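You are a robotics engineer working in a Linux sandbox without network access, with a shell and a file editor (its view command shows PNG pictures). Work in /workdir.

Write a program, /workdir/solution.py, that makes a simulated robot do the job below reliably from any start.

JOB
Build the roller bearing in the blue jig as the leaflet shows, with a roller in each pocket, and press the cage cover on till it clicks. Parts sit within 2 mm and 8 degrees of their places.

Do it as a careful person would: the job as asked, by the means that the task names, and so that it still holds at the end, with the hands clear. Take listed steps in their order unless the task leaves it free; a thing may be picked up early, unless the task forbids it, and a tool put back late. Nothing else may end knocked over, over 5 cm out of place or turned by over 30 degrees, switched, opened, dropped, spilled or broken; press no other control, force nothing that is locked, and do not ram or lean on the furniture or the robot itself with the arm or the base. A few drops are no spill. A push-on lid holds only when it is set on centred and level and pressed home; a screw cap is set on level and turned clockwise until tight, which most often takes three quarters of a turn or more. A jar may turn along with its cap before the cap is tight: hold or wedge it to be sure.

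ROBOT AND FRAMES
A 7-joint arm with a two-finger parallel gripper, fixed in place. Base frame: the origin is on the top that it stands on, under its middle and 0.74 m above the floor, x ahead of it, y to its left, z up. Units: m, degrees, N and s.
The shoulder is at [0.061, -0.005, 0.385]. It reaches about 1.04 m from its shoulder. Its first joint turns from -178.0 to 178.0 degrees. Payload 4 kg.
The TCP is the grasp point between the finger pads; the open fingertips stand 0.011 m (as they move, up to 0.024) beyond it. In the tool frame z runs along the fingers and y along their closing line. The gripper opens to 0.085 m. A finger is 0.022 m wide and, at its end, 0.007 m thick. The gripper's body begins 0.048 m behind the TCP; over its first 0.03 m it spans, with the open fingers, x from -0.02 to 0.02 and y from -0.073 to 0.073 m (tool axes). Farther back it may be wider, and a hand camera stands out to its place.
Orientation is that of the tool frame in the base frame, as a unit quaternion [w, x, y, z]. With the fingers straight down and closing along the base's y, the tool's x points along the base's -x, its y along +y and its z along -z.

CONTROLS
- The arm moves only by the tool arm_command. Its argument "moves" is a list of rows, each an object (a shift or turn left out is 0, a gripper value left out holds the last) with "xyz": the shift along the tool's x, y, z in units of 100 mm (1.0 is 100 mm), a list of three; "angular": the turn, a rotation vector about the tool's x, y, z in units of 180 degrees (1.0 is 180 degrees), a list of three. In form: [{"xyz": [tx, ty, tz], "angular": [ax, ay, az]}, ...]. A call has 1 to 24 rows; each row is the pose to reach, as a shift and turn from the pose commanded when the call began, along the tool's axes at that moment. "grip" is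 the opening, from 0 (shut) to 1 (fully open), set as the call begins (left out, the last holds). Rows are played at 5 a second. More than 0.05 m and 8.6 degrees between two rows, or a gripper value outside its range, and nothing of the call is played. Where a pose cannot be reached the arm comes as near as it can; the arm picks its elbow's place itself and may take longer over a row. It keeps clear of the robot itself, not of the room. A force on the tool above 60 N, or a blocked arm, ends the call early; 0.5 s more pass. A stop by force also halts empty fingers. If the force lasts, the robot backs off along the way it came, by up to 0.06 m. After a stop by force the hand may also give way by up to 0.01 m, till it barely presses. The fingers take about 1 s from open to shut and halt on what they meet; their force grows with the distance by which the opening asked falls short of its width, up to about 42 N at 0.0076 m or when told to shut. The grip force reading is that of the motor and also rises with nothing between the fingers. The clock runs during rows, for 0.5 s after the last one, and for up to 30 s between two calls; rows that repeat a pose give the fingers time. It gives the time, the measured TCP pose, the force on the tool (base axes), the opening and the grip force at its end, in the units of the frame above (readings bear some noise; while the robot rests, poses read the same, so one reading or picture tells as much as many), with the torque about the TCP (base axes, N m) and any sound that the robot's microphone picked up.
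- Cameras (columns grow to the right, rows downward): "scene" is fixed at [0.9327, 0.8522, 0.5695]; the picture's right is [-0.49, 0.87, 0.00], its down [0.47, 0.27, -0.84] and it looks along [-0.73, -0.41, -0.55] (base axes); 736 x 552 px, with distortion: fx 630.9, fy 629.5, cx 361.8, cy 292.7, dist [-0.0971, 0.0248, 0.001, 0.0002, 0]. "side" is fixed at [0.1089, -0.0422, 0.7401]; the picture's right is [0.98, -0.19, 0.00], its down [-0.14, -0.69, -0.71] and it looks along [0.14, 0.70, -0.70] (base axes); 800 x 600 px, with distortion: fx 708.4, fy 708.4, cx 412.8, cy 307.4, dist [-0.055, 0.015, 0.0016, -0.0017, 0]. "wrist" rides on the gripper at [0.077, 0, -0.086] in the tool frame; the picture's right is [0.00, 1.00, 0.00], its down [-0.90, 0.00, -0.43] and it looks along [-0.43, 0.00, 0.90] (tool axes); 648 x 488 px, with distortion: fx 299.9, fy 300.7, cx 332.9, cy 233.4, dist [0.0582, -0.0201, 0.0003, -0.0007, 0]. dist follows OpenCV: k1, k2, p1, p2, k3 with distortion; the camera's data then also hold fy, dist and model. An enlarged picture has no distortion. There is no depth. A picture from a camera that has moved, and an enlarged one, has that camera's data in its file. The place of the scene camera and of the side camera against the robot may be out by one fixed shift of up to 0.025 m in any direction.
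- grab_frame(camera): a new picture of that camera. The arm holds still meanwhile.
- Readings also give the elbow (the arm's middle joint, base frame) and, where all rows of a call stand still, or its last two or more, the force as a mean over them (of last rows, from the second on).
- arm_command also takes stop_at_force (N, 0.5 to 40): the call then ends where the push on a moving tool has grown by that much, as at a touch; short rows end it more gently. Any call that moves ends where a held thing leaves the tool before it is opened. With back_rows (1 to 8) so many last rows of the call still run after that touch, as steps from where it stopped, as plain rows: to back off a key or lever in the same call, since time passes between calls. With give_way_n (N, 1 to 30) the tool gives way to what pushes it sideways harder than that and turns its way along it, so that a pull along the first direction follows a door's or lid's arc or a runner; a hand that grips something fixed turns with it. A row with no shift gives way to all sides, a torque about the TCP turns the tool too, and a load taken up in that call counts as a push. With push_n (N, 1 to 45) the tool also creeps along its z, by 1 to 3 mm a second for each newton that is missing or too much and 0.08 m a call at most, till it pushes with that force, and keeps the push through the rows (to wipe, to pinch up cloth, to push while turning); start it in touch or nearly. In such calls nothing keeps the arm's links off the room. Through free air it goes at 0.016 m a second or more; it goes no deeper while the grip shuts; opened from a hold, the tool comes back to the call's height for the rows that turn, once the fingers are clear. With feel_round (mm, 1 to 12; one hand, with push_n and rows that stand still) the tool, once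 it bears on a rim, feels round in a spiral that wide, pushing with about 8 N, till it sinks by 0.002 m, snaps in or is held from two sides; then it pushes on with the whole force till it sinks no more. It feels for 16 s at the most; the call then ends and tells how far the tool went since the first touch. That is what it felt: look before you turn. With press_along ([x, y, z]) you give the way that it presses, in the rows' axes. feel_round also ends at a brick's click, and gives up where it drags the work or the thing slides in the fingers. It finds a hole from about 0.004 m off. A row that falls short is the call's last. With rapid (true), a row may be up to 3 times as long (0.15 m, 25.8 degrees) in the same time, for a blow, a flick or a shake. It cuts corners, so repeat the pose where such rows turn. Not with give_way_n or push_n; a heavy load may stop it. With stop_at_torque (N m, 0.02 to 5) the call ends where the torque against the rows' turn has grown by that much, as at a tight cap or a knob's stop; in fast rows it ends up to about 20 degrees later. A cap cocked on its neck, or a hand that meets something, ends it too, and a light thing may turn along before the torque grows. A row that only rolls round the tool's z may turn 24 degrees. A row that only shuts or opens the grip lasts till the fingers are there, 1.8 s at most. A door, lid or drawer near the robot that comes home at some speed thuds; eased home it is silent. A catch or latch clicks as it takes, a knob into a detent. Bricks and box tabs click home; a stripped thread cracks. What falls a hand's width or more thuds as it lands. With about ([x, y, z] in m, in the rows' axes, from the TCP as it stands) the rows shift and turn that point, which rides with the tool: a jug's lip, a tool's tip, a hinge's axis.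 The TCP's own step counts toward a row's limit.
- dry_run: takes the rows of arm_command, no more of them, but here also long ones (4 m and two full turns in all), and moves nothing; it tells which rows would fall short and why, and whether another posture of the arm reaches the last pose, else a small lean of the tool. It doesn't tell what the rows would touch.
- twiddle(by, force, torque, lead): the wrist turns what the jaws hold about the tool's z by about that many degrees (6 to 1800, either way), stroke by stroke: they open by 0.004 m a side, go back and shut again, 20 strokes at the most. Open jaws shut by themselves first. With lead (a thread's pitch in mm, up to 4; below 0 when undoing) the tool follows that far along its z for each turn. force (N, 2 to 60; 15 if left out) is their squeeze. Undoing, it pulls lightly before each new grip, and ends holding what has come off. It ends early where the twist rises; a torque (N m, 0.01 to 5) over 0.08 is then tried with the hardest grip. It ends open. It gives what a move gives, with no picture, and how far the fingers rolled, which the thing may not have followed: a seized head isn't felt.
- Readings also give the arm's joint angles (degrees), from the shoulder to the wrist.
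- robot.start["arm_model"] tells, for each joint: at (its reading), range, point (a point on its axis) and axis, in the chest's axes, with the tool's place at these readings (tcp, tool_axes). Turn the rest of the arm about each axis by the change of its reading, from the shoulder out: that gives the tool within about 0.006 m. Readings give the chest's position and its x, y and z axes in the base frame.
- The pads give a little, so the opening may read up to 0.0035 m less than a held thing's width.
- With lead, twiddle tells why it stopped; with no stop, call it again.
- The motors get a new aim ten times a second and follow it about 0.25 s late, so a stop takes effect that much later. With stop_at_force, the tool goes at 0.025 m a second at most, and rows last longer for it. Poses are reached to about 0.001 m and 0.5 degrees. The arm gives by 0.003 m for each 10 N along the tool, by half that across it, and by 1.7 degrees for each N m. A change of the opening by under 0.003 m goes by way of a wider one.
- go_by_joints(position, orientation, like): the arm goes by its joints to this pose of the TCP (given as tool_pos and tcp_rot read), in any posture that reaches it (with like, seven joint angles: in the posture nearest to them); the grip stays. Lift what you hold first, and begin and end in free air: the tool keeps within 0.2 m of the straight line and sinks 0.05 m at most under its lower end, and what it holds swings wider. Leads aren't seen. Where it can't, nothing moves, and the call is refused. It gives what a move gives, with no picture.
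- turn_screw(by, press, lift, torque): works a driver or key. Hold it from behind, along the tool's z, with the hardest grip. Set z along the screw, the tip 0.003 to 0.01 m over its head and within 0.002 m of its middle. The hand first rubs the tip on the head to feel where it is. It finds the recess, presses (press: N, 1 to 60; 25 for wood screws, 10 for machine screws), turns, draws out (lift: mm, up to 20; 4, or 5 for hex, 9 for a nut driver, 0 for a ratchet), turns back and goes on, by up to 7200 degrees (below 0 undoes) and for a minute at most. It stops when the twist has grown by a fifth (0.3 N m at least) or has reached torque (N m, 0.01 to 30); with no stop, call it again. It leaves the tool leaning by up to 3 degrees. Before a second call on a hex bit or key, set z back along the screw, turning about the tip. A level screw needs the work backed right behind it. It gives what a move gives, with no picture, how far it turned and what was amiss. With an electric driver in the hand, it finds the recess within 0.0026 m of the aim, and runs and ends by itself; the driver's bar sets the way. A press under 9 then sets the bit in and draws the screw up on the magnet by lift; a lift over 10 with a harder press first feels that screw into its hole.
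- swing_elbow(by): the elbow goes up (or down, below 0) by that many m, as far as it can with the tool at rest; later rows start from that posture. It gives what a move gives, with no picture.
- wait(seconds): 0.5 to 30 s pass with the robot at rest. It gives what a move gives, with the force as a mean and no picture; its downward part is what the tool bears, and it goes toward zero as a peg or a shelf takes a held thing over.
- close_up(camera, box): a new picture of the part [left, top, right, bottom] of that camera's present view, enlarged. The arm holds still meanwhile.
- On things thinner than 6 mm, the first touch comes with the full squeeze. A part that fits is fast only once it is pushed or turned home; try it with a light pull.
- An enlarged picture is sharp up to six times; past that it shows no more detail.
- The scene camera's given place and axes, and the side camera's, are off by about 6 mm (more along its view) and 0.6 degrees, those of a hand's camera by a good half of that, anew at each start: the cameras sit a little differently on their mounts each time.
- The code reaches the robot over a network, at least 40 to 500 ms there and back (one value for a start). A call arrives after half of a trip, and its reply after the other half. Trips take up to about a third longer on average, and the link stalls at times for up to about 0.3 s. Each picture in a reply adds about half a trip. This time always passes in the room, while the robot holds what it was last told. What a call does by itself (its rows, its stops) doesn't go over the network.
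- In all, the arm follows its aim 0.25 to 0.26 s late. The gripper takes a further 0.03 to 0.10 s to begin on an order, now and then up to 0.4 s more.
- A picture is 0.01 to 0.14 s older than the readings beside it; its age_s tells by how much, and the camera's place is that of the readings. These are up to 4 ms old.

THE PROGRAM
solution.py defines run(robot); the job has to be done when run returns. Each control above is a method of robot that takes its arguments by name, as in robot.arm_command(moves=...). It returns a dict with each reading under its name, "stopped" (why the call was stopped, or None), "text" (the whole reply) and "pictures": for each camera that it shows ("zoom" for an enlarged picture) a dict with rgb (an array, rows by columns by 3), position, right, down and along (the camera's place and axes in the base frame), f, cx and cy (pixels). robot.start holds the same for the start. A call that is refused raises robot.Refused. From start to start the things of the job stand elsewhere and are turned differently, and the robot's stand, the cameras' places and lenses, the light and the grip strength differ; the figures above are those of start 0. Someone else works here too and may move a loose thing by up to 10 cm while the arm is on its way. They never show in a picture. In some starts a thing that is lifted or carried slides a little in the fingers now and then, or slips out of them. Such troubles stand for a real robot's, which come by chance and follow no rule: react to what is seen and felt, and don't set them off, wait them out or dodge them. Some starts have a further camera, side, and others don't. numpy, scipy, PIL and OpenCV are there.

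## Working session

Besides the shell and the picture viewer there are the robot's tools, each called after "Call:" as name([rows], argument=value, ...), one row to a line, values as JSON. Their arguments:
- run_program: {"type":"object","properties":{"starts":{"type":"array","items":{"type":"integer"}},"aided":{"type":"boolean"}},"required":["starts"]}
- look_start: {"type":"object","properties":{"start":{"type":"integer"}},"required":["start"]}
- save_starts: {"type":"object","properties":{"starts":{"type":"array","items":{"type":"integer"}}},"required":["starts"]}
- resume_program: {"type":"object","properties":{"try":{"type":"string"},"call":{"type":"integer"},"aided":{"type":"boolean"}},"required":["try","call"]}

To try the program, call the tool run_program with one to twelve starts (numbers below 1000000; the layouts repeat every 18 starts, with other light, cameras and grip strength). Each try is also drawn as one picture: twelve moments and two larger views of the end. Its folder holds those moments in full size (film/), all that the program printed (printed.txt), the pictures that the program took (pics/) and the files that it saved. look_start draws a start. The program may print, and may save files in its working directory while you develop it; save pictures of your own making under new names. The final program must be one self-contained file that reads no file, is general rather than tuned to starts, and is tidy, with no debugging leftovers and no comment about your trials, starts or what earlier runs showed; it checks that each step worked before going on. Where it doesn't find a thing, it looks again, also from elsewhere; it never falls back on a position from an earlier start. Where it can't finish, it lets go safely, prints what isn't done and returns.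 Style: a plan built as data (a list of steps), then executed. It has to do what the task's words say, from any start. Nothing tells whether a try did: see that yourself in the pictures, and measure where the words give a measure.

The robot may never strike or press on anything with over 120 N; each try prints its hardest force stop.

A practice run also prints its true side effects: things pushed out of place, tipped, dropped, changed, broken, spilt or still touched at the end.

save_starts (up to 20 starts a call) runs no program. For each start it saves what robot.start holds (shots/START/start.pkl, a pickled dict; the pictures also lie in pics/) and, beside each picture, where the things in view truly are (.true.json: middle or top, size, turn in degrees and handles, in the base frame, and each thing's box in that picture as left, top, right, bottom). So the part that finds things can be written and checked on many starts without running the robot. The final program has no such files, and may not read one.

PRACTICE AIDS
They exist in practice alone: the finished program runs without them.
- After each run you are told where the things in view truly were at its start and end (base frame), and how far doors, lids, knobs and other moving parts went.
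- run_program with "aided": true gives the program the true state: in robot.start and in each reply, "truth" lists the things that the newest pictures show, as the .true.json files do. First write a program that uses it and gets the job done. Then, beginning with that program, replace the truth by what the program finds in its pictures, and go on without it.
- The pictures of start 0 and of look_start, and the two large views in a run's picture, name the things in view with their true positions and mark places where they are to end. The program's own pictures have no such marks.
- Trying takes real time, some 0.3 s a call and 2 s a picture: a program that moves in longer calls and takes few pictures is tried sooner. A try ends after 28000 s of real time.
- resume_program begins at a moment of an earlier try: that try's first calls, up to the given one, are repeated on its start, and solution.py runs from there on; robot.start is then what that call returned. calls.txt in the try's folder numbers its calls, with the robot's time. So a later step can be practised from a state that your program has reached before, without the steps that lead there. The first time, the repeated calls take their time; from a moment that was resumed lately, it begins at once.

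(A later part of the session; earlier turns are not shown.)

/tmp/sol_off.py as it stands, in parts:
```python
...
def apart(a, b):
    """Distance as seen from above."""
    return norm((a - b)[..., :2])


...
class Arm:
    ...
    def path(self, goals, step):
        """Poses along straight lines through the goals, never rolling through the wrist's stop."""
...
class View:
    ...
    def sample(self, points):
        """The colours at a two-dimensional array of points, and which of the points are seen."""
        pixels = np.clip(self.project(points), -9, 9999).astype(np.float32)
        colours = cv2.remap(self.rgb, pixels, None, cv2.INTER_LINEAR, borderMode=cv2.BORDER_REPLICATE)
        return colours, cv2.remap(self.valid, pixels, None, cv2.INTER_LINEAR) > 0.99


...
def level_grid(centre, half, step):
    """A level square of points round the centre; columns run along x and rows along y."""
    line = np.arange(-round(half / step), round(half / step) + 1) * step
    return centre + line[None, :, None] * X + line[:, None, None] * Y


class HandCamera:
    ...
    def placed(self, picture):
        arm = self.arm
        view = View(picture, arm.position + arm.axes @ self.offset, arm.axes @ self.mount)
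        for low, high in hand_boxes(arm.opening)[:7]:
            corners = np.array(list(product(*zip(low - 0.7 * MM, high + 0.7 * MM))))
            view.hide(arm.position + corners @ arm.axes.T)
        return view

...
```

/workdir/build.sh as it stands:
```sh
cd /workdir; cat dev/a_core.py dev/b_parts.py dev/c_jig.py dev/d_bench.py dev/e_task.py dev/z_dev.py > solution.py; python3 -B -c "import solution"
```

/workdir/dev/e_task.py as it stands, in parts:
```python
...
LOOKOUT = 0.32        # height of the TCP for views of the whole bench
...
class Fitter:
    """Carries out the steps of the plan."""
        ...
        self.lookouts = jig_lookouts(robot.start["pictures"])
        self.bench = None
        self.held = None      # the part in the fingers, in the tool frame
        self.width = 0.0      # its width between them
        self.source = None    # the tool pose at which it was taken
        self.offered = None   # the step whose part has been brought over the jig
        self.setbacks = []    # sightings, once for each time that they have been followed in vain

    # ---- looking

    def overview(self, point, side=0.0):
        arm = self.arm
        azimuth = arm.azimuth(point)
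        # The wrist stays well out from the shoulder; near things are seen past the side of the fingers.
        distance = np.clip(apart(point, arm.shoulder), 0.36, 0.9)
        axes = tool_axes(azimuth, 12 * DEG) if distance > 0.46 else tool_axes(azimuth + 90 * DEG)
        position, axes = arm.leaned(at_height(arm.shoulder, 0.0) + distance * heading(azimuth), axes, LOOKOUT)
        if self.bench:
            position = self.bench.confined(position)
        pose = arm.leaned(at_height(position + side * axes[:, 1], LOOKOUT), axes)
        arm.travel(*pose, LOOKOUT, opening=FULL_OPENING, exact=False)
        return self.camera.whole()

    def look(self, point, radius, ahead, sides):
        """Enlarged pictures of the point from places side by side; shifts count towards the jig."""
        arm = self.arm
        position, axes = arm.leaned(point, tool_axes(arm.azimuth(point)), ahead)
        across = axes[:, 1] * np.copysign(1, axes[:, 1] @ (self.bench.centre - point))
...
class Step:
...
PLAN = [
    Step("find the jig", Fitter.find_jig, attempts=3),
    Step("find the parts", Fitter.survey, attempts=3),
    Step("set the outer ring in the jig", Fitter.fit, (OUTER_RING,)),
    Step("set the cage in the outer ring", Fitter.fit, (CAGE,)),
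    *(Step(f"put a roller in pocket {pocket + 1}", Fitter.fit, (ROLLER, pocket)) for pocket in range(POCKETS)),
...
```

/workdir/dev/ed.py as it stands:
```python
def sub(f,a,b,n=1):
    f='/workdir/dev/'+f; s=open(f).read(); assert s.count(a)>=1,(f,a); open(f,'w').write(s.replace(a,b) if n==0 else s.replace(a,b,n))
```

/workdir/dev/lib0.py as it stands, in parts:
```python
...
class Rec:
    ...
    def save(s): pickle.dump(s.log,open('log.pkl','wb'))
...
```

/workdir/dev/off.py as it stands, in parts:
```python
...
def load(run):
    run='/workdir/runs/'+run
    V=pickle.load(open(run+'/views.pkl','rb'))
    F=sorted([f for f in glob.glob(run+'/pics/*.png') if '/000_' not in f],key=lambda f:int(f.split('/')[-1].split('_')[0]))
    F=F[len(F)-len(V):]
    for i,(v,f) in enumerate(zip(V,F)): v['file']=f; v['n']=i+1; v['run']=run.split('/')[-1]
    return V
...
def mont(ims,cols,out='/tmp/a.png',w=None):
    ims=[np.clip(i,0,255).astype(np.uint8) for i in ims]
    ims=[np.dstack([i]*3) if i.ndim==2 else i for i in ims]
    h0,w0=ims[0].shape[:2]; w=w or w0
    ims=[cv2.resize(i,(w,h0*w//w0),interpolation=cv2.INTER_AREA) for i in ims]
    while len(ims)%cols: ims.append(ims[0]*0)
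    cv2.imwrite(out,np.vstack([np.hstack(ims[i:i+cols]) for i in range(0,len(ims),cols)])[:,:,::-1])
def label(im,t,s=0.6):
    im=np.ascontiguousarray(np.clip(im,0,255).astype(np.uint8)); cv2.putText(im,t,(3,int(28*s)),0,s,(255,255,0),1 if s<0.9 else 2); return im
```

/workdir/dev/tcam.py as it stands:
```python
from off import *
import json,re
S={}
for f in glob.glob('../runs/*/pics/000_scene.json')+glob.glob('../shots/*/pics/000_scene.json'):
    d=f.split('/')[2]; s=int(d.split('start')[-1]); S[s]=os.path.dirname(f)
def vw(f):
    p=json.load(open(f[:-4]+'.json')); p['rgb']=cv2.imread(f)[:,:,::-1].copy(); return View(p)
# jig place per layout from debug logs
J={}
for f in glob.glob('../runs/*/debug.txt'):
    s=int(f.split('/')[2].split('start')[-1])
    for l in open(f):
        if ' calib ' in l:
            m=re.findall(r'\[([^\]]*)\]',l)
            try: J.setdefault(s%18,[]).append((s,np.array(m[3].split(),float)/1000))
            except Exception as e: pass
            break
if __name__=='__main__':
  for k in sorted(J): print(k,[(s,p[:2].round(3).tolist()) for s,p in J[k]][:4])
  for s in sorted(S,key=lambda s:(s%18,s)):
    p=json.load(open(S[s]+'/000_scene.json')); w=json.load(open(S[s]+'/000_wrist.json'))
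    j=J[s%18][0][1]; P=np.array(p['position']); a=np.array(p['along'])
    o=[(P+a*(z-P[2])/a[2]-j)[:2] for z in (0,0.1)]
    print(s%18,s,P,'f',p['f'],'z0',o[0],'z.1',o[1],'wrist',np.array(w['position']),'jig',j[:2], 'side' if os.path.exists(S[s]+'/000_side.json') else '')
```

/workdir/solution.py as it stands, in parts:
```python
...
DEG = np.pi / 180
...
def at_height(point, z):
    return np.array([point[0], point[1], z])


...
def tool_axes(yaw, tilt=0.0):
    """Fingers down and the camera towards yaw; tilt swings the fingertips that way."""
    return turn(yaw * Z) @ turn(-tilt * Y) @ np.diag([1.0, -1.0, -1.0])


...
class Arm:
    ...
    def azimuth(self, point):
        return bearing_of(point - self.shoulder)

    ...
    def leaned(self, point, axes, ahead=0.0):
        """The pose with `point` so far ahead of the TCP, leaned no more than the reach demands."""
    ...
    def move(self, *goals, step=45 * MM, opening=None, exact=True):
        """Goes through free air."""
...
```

Call:
save_starts(starts=[79,300,301,302,303,304,305,306,307,308,309,310,311,312,313,314,315,316,317,318])

```text
shots/79: start.pkl, pics/000_scene.true.json, pics/000_wrist.true.json, pics/000_side.true.json
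shots/300: start.pkl, pics/000_scene.true.json, pics/000_wrist.true.json, pics/000_side.true.json
shots/301: start.pkl, pics/000_scene.true.json, pics/000_wrist.true.json, pics/000_side.true.json
shots/302: start.pkl, pics/000_scene.true.json, pics/000_wrist.true.json, pics/000_side.true.json
shots/303: start.pkl, pics/000_scene.true.json, pics/000_wrist.true.json, pics/000_side.true.json
shots/304: start.pkl, pics/000_scene.true.json, pics/000_wrist.true.json, pics/000_side.true.json
shots/305: start.pkl, pics/000_scene.true.json, pics/000_wrist.true.json, pics/000_side.true.json
shots/306: start.pkl, pics/000_scene.true.json, pics/000_wrist.true.json, pics/000_side.true.json
shots/307: start.pkl, pics/000_scene.true.json, pics/000_wrist.true.json, pics/000_side.true.json
shots/308: start.pkl, pics/000_scene.true.json, pics/000_wrist.true.json, pics/000_side.true.json
shots/309: start.pkl, pics/000_scene.true.json, pics/000_wrist.true.json, pics/000_side.true.json
shots/310: start.pkl, pics/000_scene.true.json, pics/000_wrist.true.json, pics/000_side.true.json
shots/311: start.pkl, pics/000_scene.true.json, pics/000_wrist.true.json, pics/000_side.true.json
shots/312: start.pkl, pics/000_scene.true.json, pics/000_wrist.true.json, pics/000_side.true.json
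shots/313: start.pkl, pics/000_scene.true.json, pics/000_wrist.true.json, pics/000_side.true.json
shots/314: start.pkl, pics/000_scene.true.json, pics/000_wrist.true.json, pics/000_side.true.json
shots/315: start.pkl, pics/000_scene.true.json, pics/000_wrist.true.json, pics/000_side.true.json
shots/316: start.pkl, pics/000_scene.true.json, pics/000_wrist.true.json, pics/000_side.true.json
shots/317: start.pkl, pics/000_scene.true.json, pics/000_wrist.true.json, pics/000_side.true.json
shots/318: start.pkl, pics/000_scene.true.json, pics/000_wrist.true.json, pics/000_side.true.json
```

Call:
save_starts(starts=[319,320,321,322,323,324,325,326,327,328,329,330,331,332,333,334,335,336,337,338])

```text
shots/319: start.pkl, pics/000_scene.true.json, pics/000_wrist.true.json, pics/000_side.true.json
shots/320: start.pkl, pics/000_scene.true.json, pics/000_wrist.true.json, pics/000_side.true.json
shots/321: start.pkl, pics/000_scene.true.json, pics/000_wrist.true.json, pics/000_side.true.json
shots/322: start.pkl, pics/000_scene.true.json, pics/000_wrist.true.json, pics/000_side.true.json
shots/323: start.pkl, pics/000_scene.true.json, pics/000_wrist.true.json, pics/000_side.true.json
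shots/324: start.pkl, pics/000_scene.true.json, pics/000_wrist.true.json, pics/000_side.true.json
shots/325: start.pkl, pics/000_scene.true.json, pics/000_wrist.true.json, pics/000_side.true.json
shots/326: start.pkl, pics/000_scene.true.json, pics/000_wrist.true.json, pics/000_side.true.json
shots/327: start.pkl, pics/000_scene.true.json, pics/000_wrist.true.json, pics/000_side.true.json
shots/328: start.pkl, pics/000_scene.true.json, pics/000_wrist.true.json, pics/000_side.true.json
shots/329: start.pkl, pics/000_scene.true.json, pics/000_wrist.true.json, pics/000_side.true.json
shots/330: start.pkl, pics/000_scene.true.json, pics/000_wrist.true.json, pics/000_side.true.json
shots/331: start.pkl, pics/000_scene.true.json, pics/000_wrist.true.json, pics/000_side.true.json
shots/332: start.pkl, pics/000_scene.true.json, pics/000_wrist.true.json, pics/000_side.true.json
shots/333: start.pkl, pics/000_scene.true.json, pics/000_wrist.true.json, pics/000_side.true.json
shots/334: start.pkl, pics/000_scene.true.json, pics/000_wrist.true.json, pics/000_side.true.json
shots/335: start.pkl, pics/000_scene.true.json, pics/000_wrist.true.json, pics/000_side.true.json
shots/336: start.pkl, pics/000_scene.true.json, pics/000_wrist.true.json, pics/000_side.true.json
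shots/337: start.pkl, pics/000_scene.true.json, pics/000_wrist.true.json, pics/000_side.true.json
shots/338: start.pkl, pics/000_scene.true.json, pics/000_wrist.true.json, pics/000_side.true.json
```

Call:
save_starts(starts=[339,340,341,342,343,344,345,346,347,348,349,350,351,352,353,354,355,356,357,358])

```text
shots/339: start.pkl, pics/000_scene.true.json, pics/000_wrist.true.json, pics/000_side.true.json
shots/340: start.pkl, pics/000_scene.true.json, pics/000_wrist.true.json, pics/000_side.true.json
shots/341: start.pkl, pics/000_scene.true.json, pics/000_wrist.true.json, pics/000_side.true.json
shots/342: start.pkl, pics/000_scene.true.json, pics/000_wrist.true.json, pics/000_side.true.json
shots/343: start.pkl, pics/000_scene.true.json, pics/000_wrist.true.json, pics/000_side.true.json
shots/344: start.pkl, pics/000_scene.true.json, pics/000_wrist.true.json, pics/000_side.true.json
shots/345: start.pkl, pics/000_scene.true.json, pics/000_wrist.true.json, pics/000_side.true.json
shots/346: start.pkl, pics/000_scene.true.json, pics/000_wrist.true.json, pics/000_side.true.json
shots/347: start.pkl, pics/000_scene.true.json, pics/000_wrist.true.json, pics/000_side.true.json
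shots/348: start.pkl, pics/000_scene.true.json, pics/000_wrist.true.json, pics/000_side.true.json
shots/349: start.pkl, pics/000_scene.true.json, pics/000_wrist.true.json, pics/000_side.true.json
shots/350: start.pkl, pics/000_scene.true.json, pics/000_wrist.true.json, pics/000_side.true.json
shots/351: start.pkl, pics/000_scene.true.json, pics/000_wrist.true.json, pics/000_side.true.json
shots/352: start.pkl, pics/000_scene.true.json, pics/000_wrist.true.json, pics/000_side.true.json
shots/353: start.pkl, pics/000_scene.true.json, pics/000_wrist.true.json, pics/000_side.true.json
shots/354: start.pkl, pics/000_scene.true.json, pics/000_wrist.true.json, pics/000_side.true.json
shots/355: start.pkl, pics/000_scene.true.json, pics/000_wrist.true.json, pics/000_side.true.json
shots/356: start.pkl, pics/000_scene.true.json, pics/000_wrist.true.json, pics/000_side.true.json
shots/357: start.pkl, pics/000_scene.true.json, pics/000_wrist.true.json, pics/000_side.true.json
shots/358: start.pkl, pics/000_scene.true.json, pics/000_wrist.true.json, pics/000_side.true.json
```

Call:
save_starts(starts=[359,360,361,362,363,364,365,366,367,368,369,370,371,372,373,374,375,376,377,378])

```text
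shots/359: start.pkl, pics/000_scene.true.json, pics/000_wrist.true.json, pics/000_side.true.json
shots/360: start.pkl, pics/000_scene.true.json, pics/000_wrist.true.json, pics/000_side.true.json
shots/361: start.pkl, pics/000_scene.true.json, pics/000_wrist.true.json, pics/000_side.true.json
shots/362: start.pkl, pics/000_scene.true.json, pics/000_wrist.true.json, pics/000_side.true.json
shots/363: start.pkl, pics/000_scene.true.json, pics/000_wrist.true.json, pics/000_side.true.json
shots/364: start.pkl, pics/000_scene.true.json, pics/000_wrist.true.json, pics/000_side.true.json
shots/365: start.pkl, pics/000_scene.true.json, pics/000_wrist.true.json, pics/000_side.true.json
shots/366: start.pkl, pics/000_scene.true.json, pics/000_wrist.true.json, pics/000_side.true.json
shots/367: start.pkl, pics/000_scene.true.json, pics/000_wrist.true.json, pics/000_side.true.json
shots/368: start.pkl, pics/000_scene.true.json, pics/000_wrist.true.json, pics/000_side.true.json
shots/369: start.pkl, pics/000_scene.true.json, pics/000_wrist.true.json, pics/000_side.true.json
shots/370: start.pkl, pics/000_scene.true.json, pics/000_wrist.true.json, pics/000_side.true.json
shots/371: start.pkl, pics/000_scene.true.json, pics/000_wrist.true.json, pics/000_side.true.json
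shots/372: start.pkl, pics/000_scene.true.json, pics/000_wrist.true.json, pics/000_side.true.json
shots/373: start.pkl, pics/000_scene.true.json, pics/000_wrist.true.json, pics/000_side.true.json
shots/374: start.pkl, pics/000_scene.true.json, pics/000_wrist.true.json, pics/000_side.true.json
shots/375: start.pkl, pics/000_scene.true.json, pics/000_wrist.true.json, pics/000_side.true.json
shots/376: start.pkl, pics/000_scene.true.json, pics/000_wrist.true.json, pics/000_side.true.json
shots/377: start.pkl, pics/000_scene.true.json, pics/000_wrist.true.json, pics/000_side.true.json
shots/378: start.pkl, pics/000_scene.true.json, pics/000_wrist.true.json, pics/000_side.true.json
```

Call:
save_starts(starts=[379,380,381,382,383,384,385,386,387,388,389,390,391,392,393,394,395,396,397,398])

```text
shots/379: start.pkl, pics/000_scene.true.json, pics/000_wrist.true.json, pics/000_side.true.json
shots/380: start.pkl, pics/000_scene.true.json, pics/000_wrist.true.json, pics/000_side.true.json
shots/381: start.pkl, pics/000_scene.true.json, pics/000_wrist.true.json, pics/000_side.true.json
shots/382: start.pkl, pics/000_scene.true.json, pics/000_wrist.true.json, pics/000_side.true.json
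shots/383: start.pkl, pics/000_scene.true.json, pics/000_wrist.true.json, pics/000_side.true.json
shots/384: start.pkl, pics/000_scene.true.json, pics/000_wrist.true.json, pics/000_side.true.json
shots/385: start.pkl, pics/000_scene.true.json, pics/000_wrist.true.json, pics/000_side.true.json
shots/386: start.pkl, pics/000_scene.true.json, pics/000_wrist.true.json, pics/000_side.true.json
shots/387: start.pkl, pics/000_scene.true.json, pics/000_wrist.true.json, pics/000_side.true.json
shots/388: start.pkl, pics/000_scene.true.json, pics/000_wrist.true.json, pics/000_side.true.json
shots/389: start.pkl, pics/000_scene.true.json, pics/000_wrist.true.json, pics/000_side.true.json
shots/390: start.pkl, pics/000_scene.true.json, pics/000_wrist.true.json, pics/000_side.true.json
shots/391: start.pkl, pics/000_scene.true.json, pics/000_wrist.true.json, pics/000_side.true.json
shots/392: start.pkl, pics/000_scene.true.json, pics/000_wrist.true.json, pics/000_side.true.json
shots/393: start.pkl, pics/000_scene.true.json, pics/000_wrist.true.json, pics/000_side.true.json
shots/394: start.pkl, pics/000_scene.true.json, pics/000_wrist.true.json, pics/000_side.true.json
shots/395: start.pkl, pics/000_scene.true.json, pics/000_wrist.true.json, pics/000_side.true.json
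shots/396: start.pkl, pics/000_scene.true.json, pics/000_wrist.true.json, pics/000_side.true.json
shots/397: start.pkl, pics/000_scene.true.json, pics/000_wrist.true.json, pics/000_side.true.json
shots/398: start.pkl, pics/000_scene.true.json, pics/000_wrist.true.json, pics/000_side.true.json
```

```bash
cd /workdir/dev && python3 - <<'E'
import pickle,json
L=pickle.load(open('../runs/013_start45/log.pkl','rb'))
for n,k,r in L:
    if r.get('stopped') and 'limit' in r['stopped']: print(r['tool_pos'],r['tcp_rot'],r['force'],r['stopped'][:200])
for c in ('scene','side','wrist'):
    T=json.load(open(f'../shots/79/pics/000_{c}.true.json'))
    T=T if isinstance(T,list) else T.get('things',T)
    for t in T:
        if 'leaflet' in str(t): print(t)
E
```

```text
[0.4167, 0.2193, 0.3187] [-0.089, 0.952, -0.293, 0.009] [1.7, -3.1, 0.6] stopped in row 22: the force on the tool passed its limit at 63 N (the readings are from after the stop); the commanded pose is now the measured one
[0.4246, 0.2182, 0.3191] [-0.098, 0.966, -0.24, 0.02] [1.2, 0.1, 1.2] stopped in row 3: the force on the tool passed its limit at 60 N (the readings are from after the stop); the commanded pose is now the measured one
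[0.4341, 0.2158, 0.3163] [-0.121, 0.976, -0.178, 0.028] [-0.7, -2.6, -2.2] stopped in row 3: the force on the tool passed its limit at 69 N (the readings are from after the stop); the commanded pose is now the measured one
{'name': 'leaflet', 'centre': [0.488, 0.123, 0.133], 'size': [0.42, 0.193, 0.265], 'yaw': 13.0, 'tilt': 0, 'foot_top_z': [0.0, 0.265], 'box': [38, 55, 348, 351]}
{'name': 'leaflet', 'centre': [0.488, 0.123, 0.133], 'size': [0.42, 0.193, 0.265], 'yaw': 13.0, 'tilt': 0, 'foot_top_z': [0.0, 0.265], 'box': [514, 31, 812, 383]}
{'name': 'leaflet', 'centre': [0.488, 0.123, 0.133], 'size': [0.42, 0.193, 0.265], 'yaw': 13.0, 'tilt': 0, 'foot_top_z': [0.0, 0.265], 'box': [181, -25, 479, 482]}
```

```bash
cd /workdir/dev && cat > tlook.py <<'E'
from tcam import *
import pickle
class R: pass
out=[]
base=pickle.load(open('../shots/300/start.pkl','rb'))
for s in sorted(S):
    if os.path.exists(f'../shots/{s}/start.pkl'): st=pickle.load(open(f'../shots/{s}/start.pkl','rb'))
    elif s==76:
        st=dict(base); st['pictures']=dict(base['pictures'])
        for c in ('scene','side'):
            p=json.load(open(S[s]+f'/000_{c}.json')); p['rgb']=cv2.imread(S[s]+f'/000_{c}.png')[:,:,::-1].copy(); st['pictures'][c]=p
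    else: continue
    r=R(); r.start=st; f=Fitter(r); j=J[s%18][0][1]; a=f.arm
    def travel(p,ax,*x,**k): a.position=p; a.axes=ax
    a.travel=travel; f.camera.whole=lambda: f.camera.placed(f.camera.lens)
    vis=[];lat=[]
    for l in f.lookouts:
        v=f.overview(l); vis.append(v.sample(level_grid(j,0.08,0.01))[1].mean()); lat.append((a.position-j)[1])
    gr=[st['pictures'][c]['rgb'].mean((0,1)) for c in ('scene','side')]
    out.append((s,apart(f.lookouts[0],j),vis[0],np.mean(np.array(vis)==1),max(lat),st['pictures']['scene']['position'][2],st['tool_pos'][1]-j[1],st['tool_pos'][2],np.mean(gr),np.mean([g[2]/g[0] for g in gr]),len(f.lookouts),*st['joint angles']))
out=np.array(out); np.save('/tmp/look.npy',out)
print(len(out))
for c,n in ((1,'first off'),(-2,'first vis'),(-3,'share vis'),(4,'max lat'),(-5,'cam z'),(6,'start y'),(-7,'start z'),(8,'bright'),(-8,'dark'),(9,'blue'),(-9,'red')):
    o=out[np.argsort(-np.sign(c)*out[:,abs(c)])[:6]]
    print(n,[(int(x[0]),round(x[abs(c)],2)) for x in o.tolist()])
print(out[:,11:].min(0),out[:,11:].max(0))
E
python3 tlook.py; cd ../runs/018_start79/film; ls; python3 - <<'E'
import cv2,glob,numpy as np
F=sorted(glob.glob('*.png')); I=[cv2.imread(f) for f in F]
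print(I[0].shape)
k=I[0].shape[1]/736
for f,i in zip(F,I):
    r=[]
    for b in ([60,150,150,300],[260,90,330,220]):
        x0,y0,x1,y1=(np.array(b)*k).astype(int)
        g=lambda m: cv2.cvtColor(m[y0:y1,x0:x1],cv2.COLOR_BGR2GRAY).astype(np.float32)
        r.append(np.round(np.hstack(cv2.phaseCorrelate(g(I[0]),g(i))),2))
    print(f,r)
E
```

```text
147
first off [(320, 0.12), (4, 0.06), (333, 0.06), (369, 0.05), (387, 0.05), (374, 0.04)]
first vis [(0, 1.0), (1, 1.0), (2, 1.0), (3, 1.0), (4, 1.0), (5, 1.0)]
share vis [(320, 0.25), (8, 0.33), (314, 0.33), (206, 0.33), (332, 0.33), (333, 0.42)]
max lat [(320, 0.19), (79, 0.18), (316, 0.17), (336, 0.15), (367, 0.14), (372, 0.14)]
cam z [(320, 0.31), (76, 0.33), (339, 0.33), (359, 0.34), (331, 0.38), (354, 0.39)]
start y [(382, 0.43), (79, 0.36), (379, 0.34), (359, 0.33), (205, 0.31), (215, 0.29)]
start z [(39, 0.24), (377, 0.25), (396, 0.25), (391, 0.25), (340, 0.25), (312, 0.25)]
bright [(332, 139.07), (346, 132.02), (344, 129.4), (324, 126.39), (369, 123.31), (48, 121.71)]
dark [(203, 80.15), (327, 80.43), (206, 80.67), (389, 81.19), (339, 81.74), (372, 82.77)]
blue [(17, 0.89), (398, 0.84), (36, 0.84), (346, 0.84), (355, 0.84), (12, 0.83)]
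red [(328, 0.63), (327, 0.65), (343, 0.66), (209, 0.67), (27, 0.67), (7, 0.68)]
[ -82.7   13.   -77.5   73.6  -32.5   50.6 -152.3] [100.   49.3  51.8 109.6  44.3  81.9 153.6]
00_0s.png
01_36s.png
02_70s.png
03_107s.png
04_166s.png
05_231s.png
06_359s.png
07_525s.png
08_688s.png
09_804s.png
10_944s.png
11_1054s.png
(400, 640, 3)
00_0s.png [array([0. , 0.5, 1. ]), array([0., 0., 1.])]
01_36s.png [array([-0.21,  0.48,  1.03]), array([-0.32,  0.01,  0.37])]
02_70s.png [array([-0.19,  0.47,  1.02]), array([-0.1 ,  0.02,  0.47])]
03_107s.png [array([-0.2 ,  0.45,  1.02]), array([-0.19, -0.12,  1.01])]
04_166s.png [array([-0.22,  0.48,  1.03]), array([-0.26, -0.19,  0.93])]
05_231s.png [array([-0.03,  0.4 ,  0.59]), array([-0.22, -0.14,  1.  ])]
06_359s.png [array([-0.2 ,  0.48,  1.01]), array([-0.19, -0.11,  1.  ])]
07_525s.png [array([-0.19,  0.48,  1.02]), array([-0.23,  0.04,  0.39])]
08_688s.png [array([-0.21,  0.48,  1.02]), array([-0.2 , -0.14,  1.  ])]
09_804s.png [array([-0.2 ,  0.48,  1.02]), array([-0.28,  0.07,  0.49])]
10_944s.png [array([-0.21,  0.49,  1.02]), array([-0.05, -0.33,  0.55])]
11_1054s.png [array([-0.15,  0.47,  1.  ]), array([-0.3 , -0.14,  0.29])]
```

```bash
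cd /workdir/dev && python3 - <<'E'
from off import *
I=[]
for s in (382,320):
    for c in ('scene','side','wrist'): I.append(label(cv2.imread(f'../shots/{s}/pics/000_{c}.png')[:,:,::-1],f'{s} {c}'))
    st=pickle.load(open(f'../shots/{s}/start.pkl','rb')); print(st['tool_pos'],st['tcp_rot'],st['joint angles'])
st=pickle.load(open(f'../shots/79/start.pkl','rb')); print(st['tool_pos'],st['tcp_rot'],st['joint angles'])
mont(I,3,w=480)
F=sorted(glob.glob('../runs/018_start79/film/*.png')); I=[cv2.imread(f) for f in F]
g=lambda m,b: cv2.cvtColor(m[b[1]:b[3],b[0]:b[2]],cv2.COLOR_BGR2GRAY).astype(np.float32)
for y in range(0,400,100):
    print([np.round(np.hstack(cv2.phaseCorrelate(g(I[0],[x,y,x+100,y+100]),g(I[3],[x,y,x+100,y+100]))),2).tolist() for x in range(20,600,100)])
E
```

```text
[0.4175, 0.1926, 0.4346] [0.0, 0.0, 1.0, 0.0] [-2.9, 17.8, -42.7, 85.0, 12.1, 81.9, 139.8]
[0.544, -0.1456, 0.2945] [0.0, 0.0, 1.0, 0.0] [10.7, 37.5, 47.3, 85.2, -28.5, 69.7, -139.4]
[0.5271, 0.1319, 0.2836] [0.0, 0.0, 1.0, 0.0] [-12.4, 38.9, -47.7, 88.2, 30.4, 66.5, 138.8]
[[0.54, 0.11, 0.41], [-0.31, -0.48, 0.19], [-0.17, -0.19, 0.74], [-0.02, 0.14, 0.95], [0.04, 0.02, 0.97], [0.05, -0.02, 0.97]]
[[-0.14, 0.0, 1.01], [-0.18, -0.0, 0.94], [-0.17, -0.06, 0.99], [0.02, 0.03, 0.94], [-0.02, 0.0, 1.01], [0.02, -0.04, 1.01]]
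[[-0.08, 0.03, 1.03], [-0.07, -0.02, 1.02], [-0.08, -0.25, 0.97], [0.08, -0.04, 0.95], [-0.04, -0.14, 0.85], [-0.01, -0.16, 0.94]]
[[-0.04, -0.07, 0.92], [-0.04, -0.01, 0.94], [0.11, -0.12, 1.06], [-0.03, 0.21, 1.0], [-0.07, -0.02, 1.02], [-0.08, -0.06, 0.96]]
```

View /tmp/a.png

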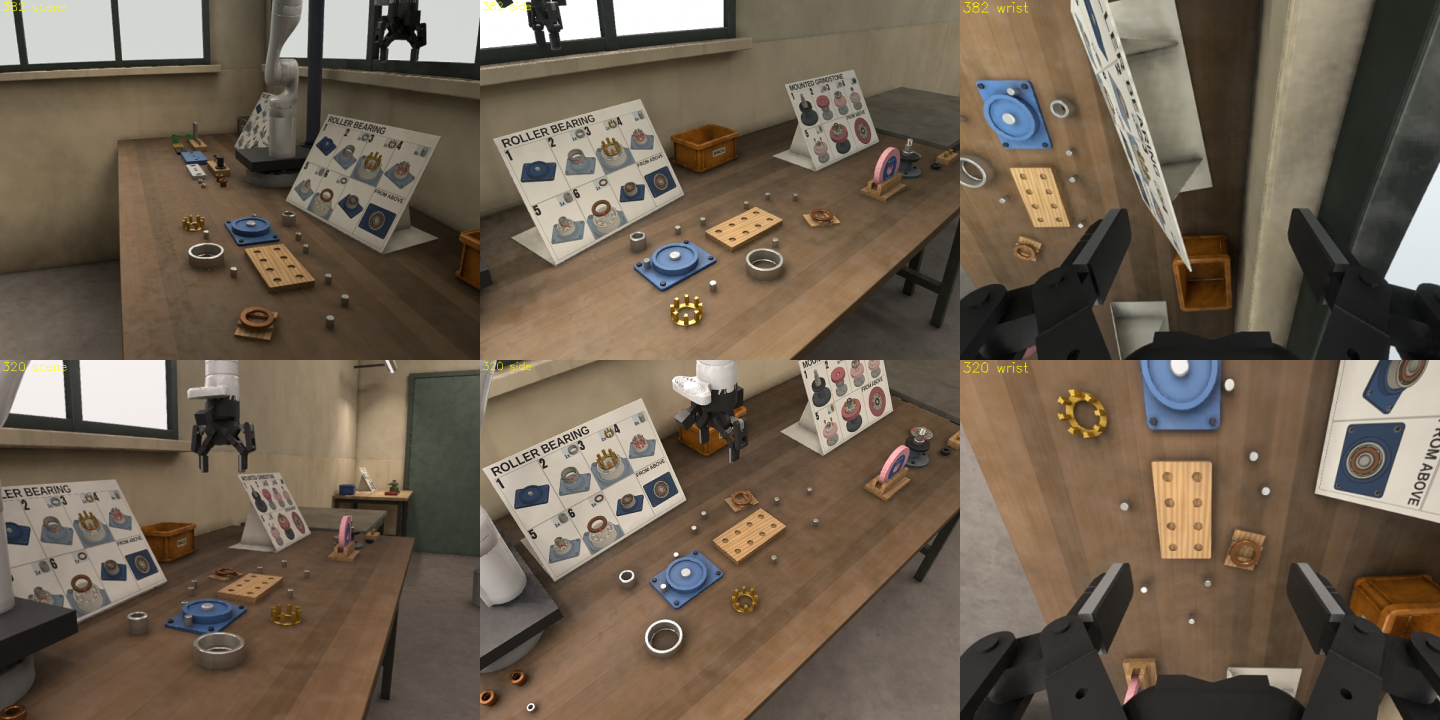

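```bash
cd /workdir/dev && python3 - <<'E'
from ed import sub
sub('e_task.py','''    # ---- looking

''','''    # ---- looking

    def approach(self):
        """Comes towards the work. The hand may begin close to a wall or the leaflet, so it hardly turns as yet."""
        arm = self.arm
        height = max(arm.aim[2], LOOKOUT)
        goal = at_height(arm.aim + 0.6 * (self.lookouts[0] - arm.aim), height)
        roll = np.clip(arm.reply["joint angles"][6], -140, 140) * DEG
        arm.move(arm.leaned(at_height(arm.aim, height), arm.aim_axes), exact=False)
        arm.move(arm.leaned(goal, tool_axes(arm.azimuth(goal) + roll)), exact=False)

''')
sub('e_task.py','''    Step("find the jig",''','''    Step("bring the hand over the work", Fitter.approach, attempts=2),
    Step("find the jig",''')
E
cat > exp5.txt <<'E'

# ---- experiment: first phase only
del PLAN[2:-1]
E
cd .. && sh build.sh && cat dev/exp5.txt >> solution.py && python3 -B -c "import solution; print([s.name for s in solution.PLAN])"
```

```text
['bring the hand over the work', 'find the jig', 'take the hand clear']
```

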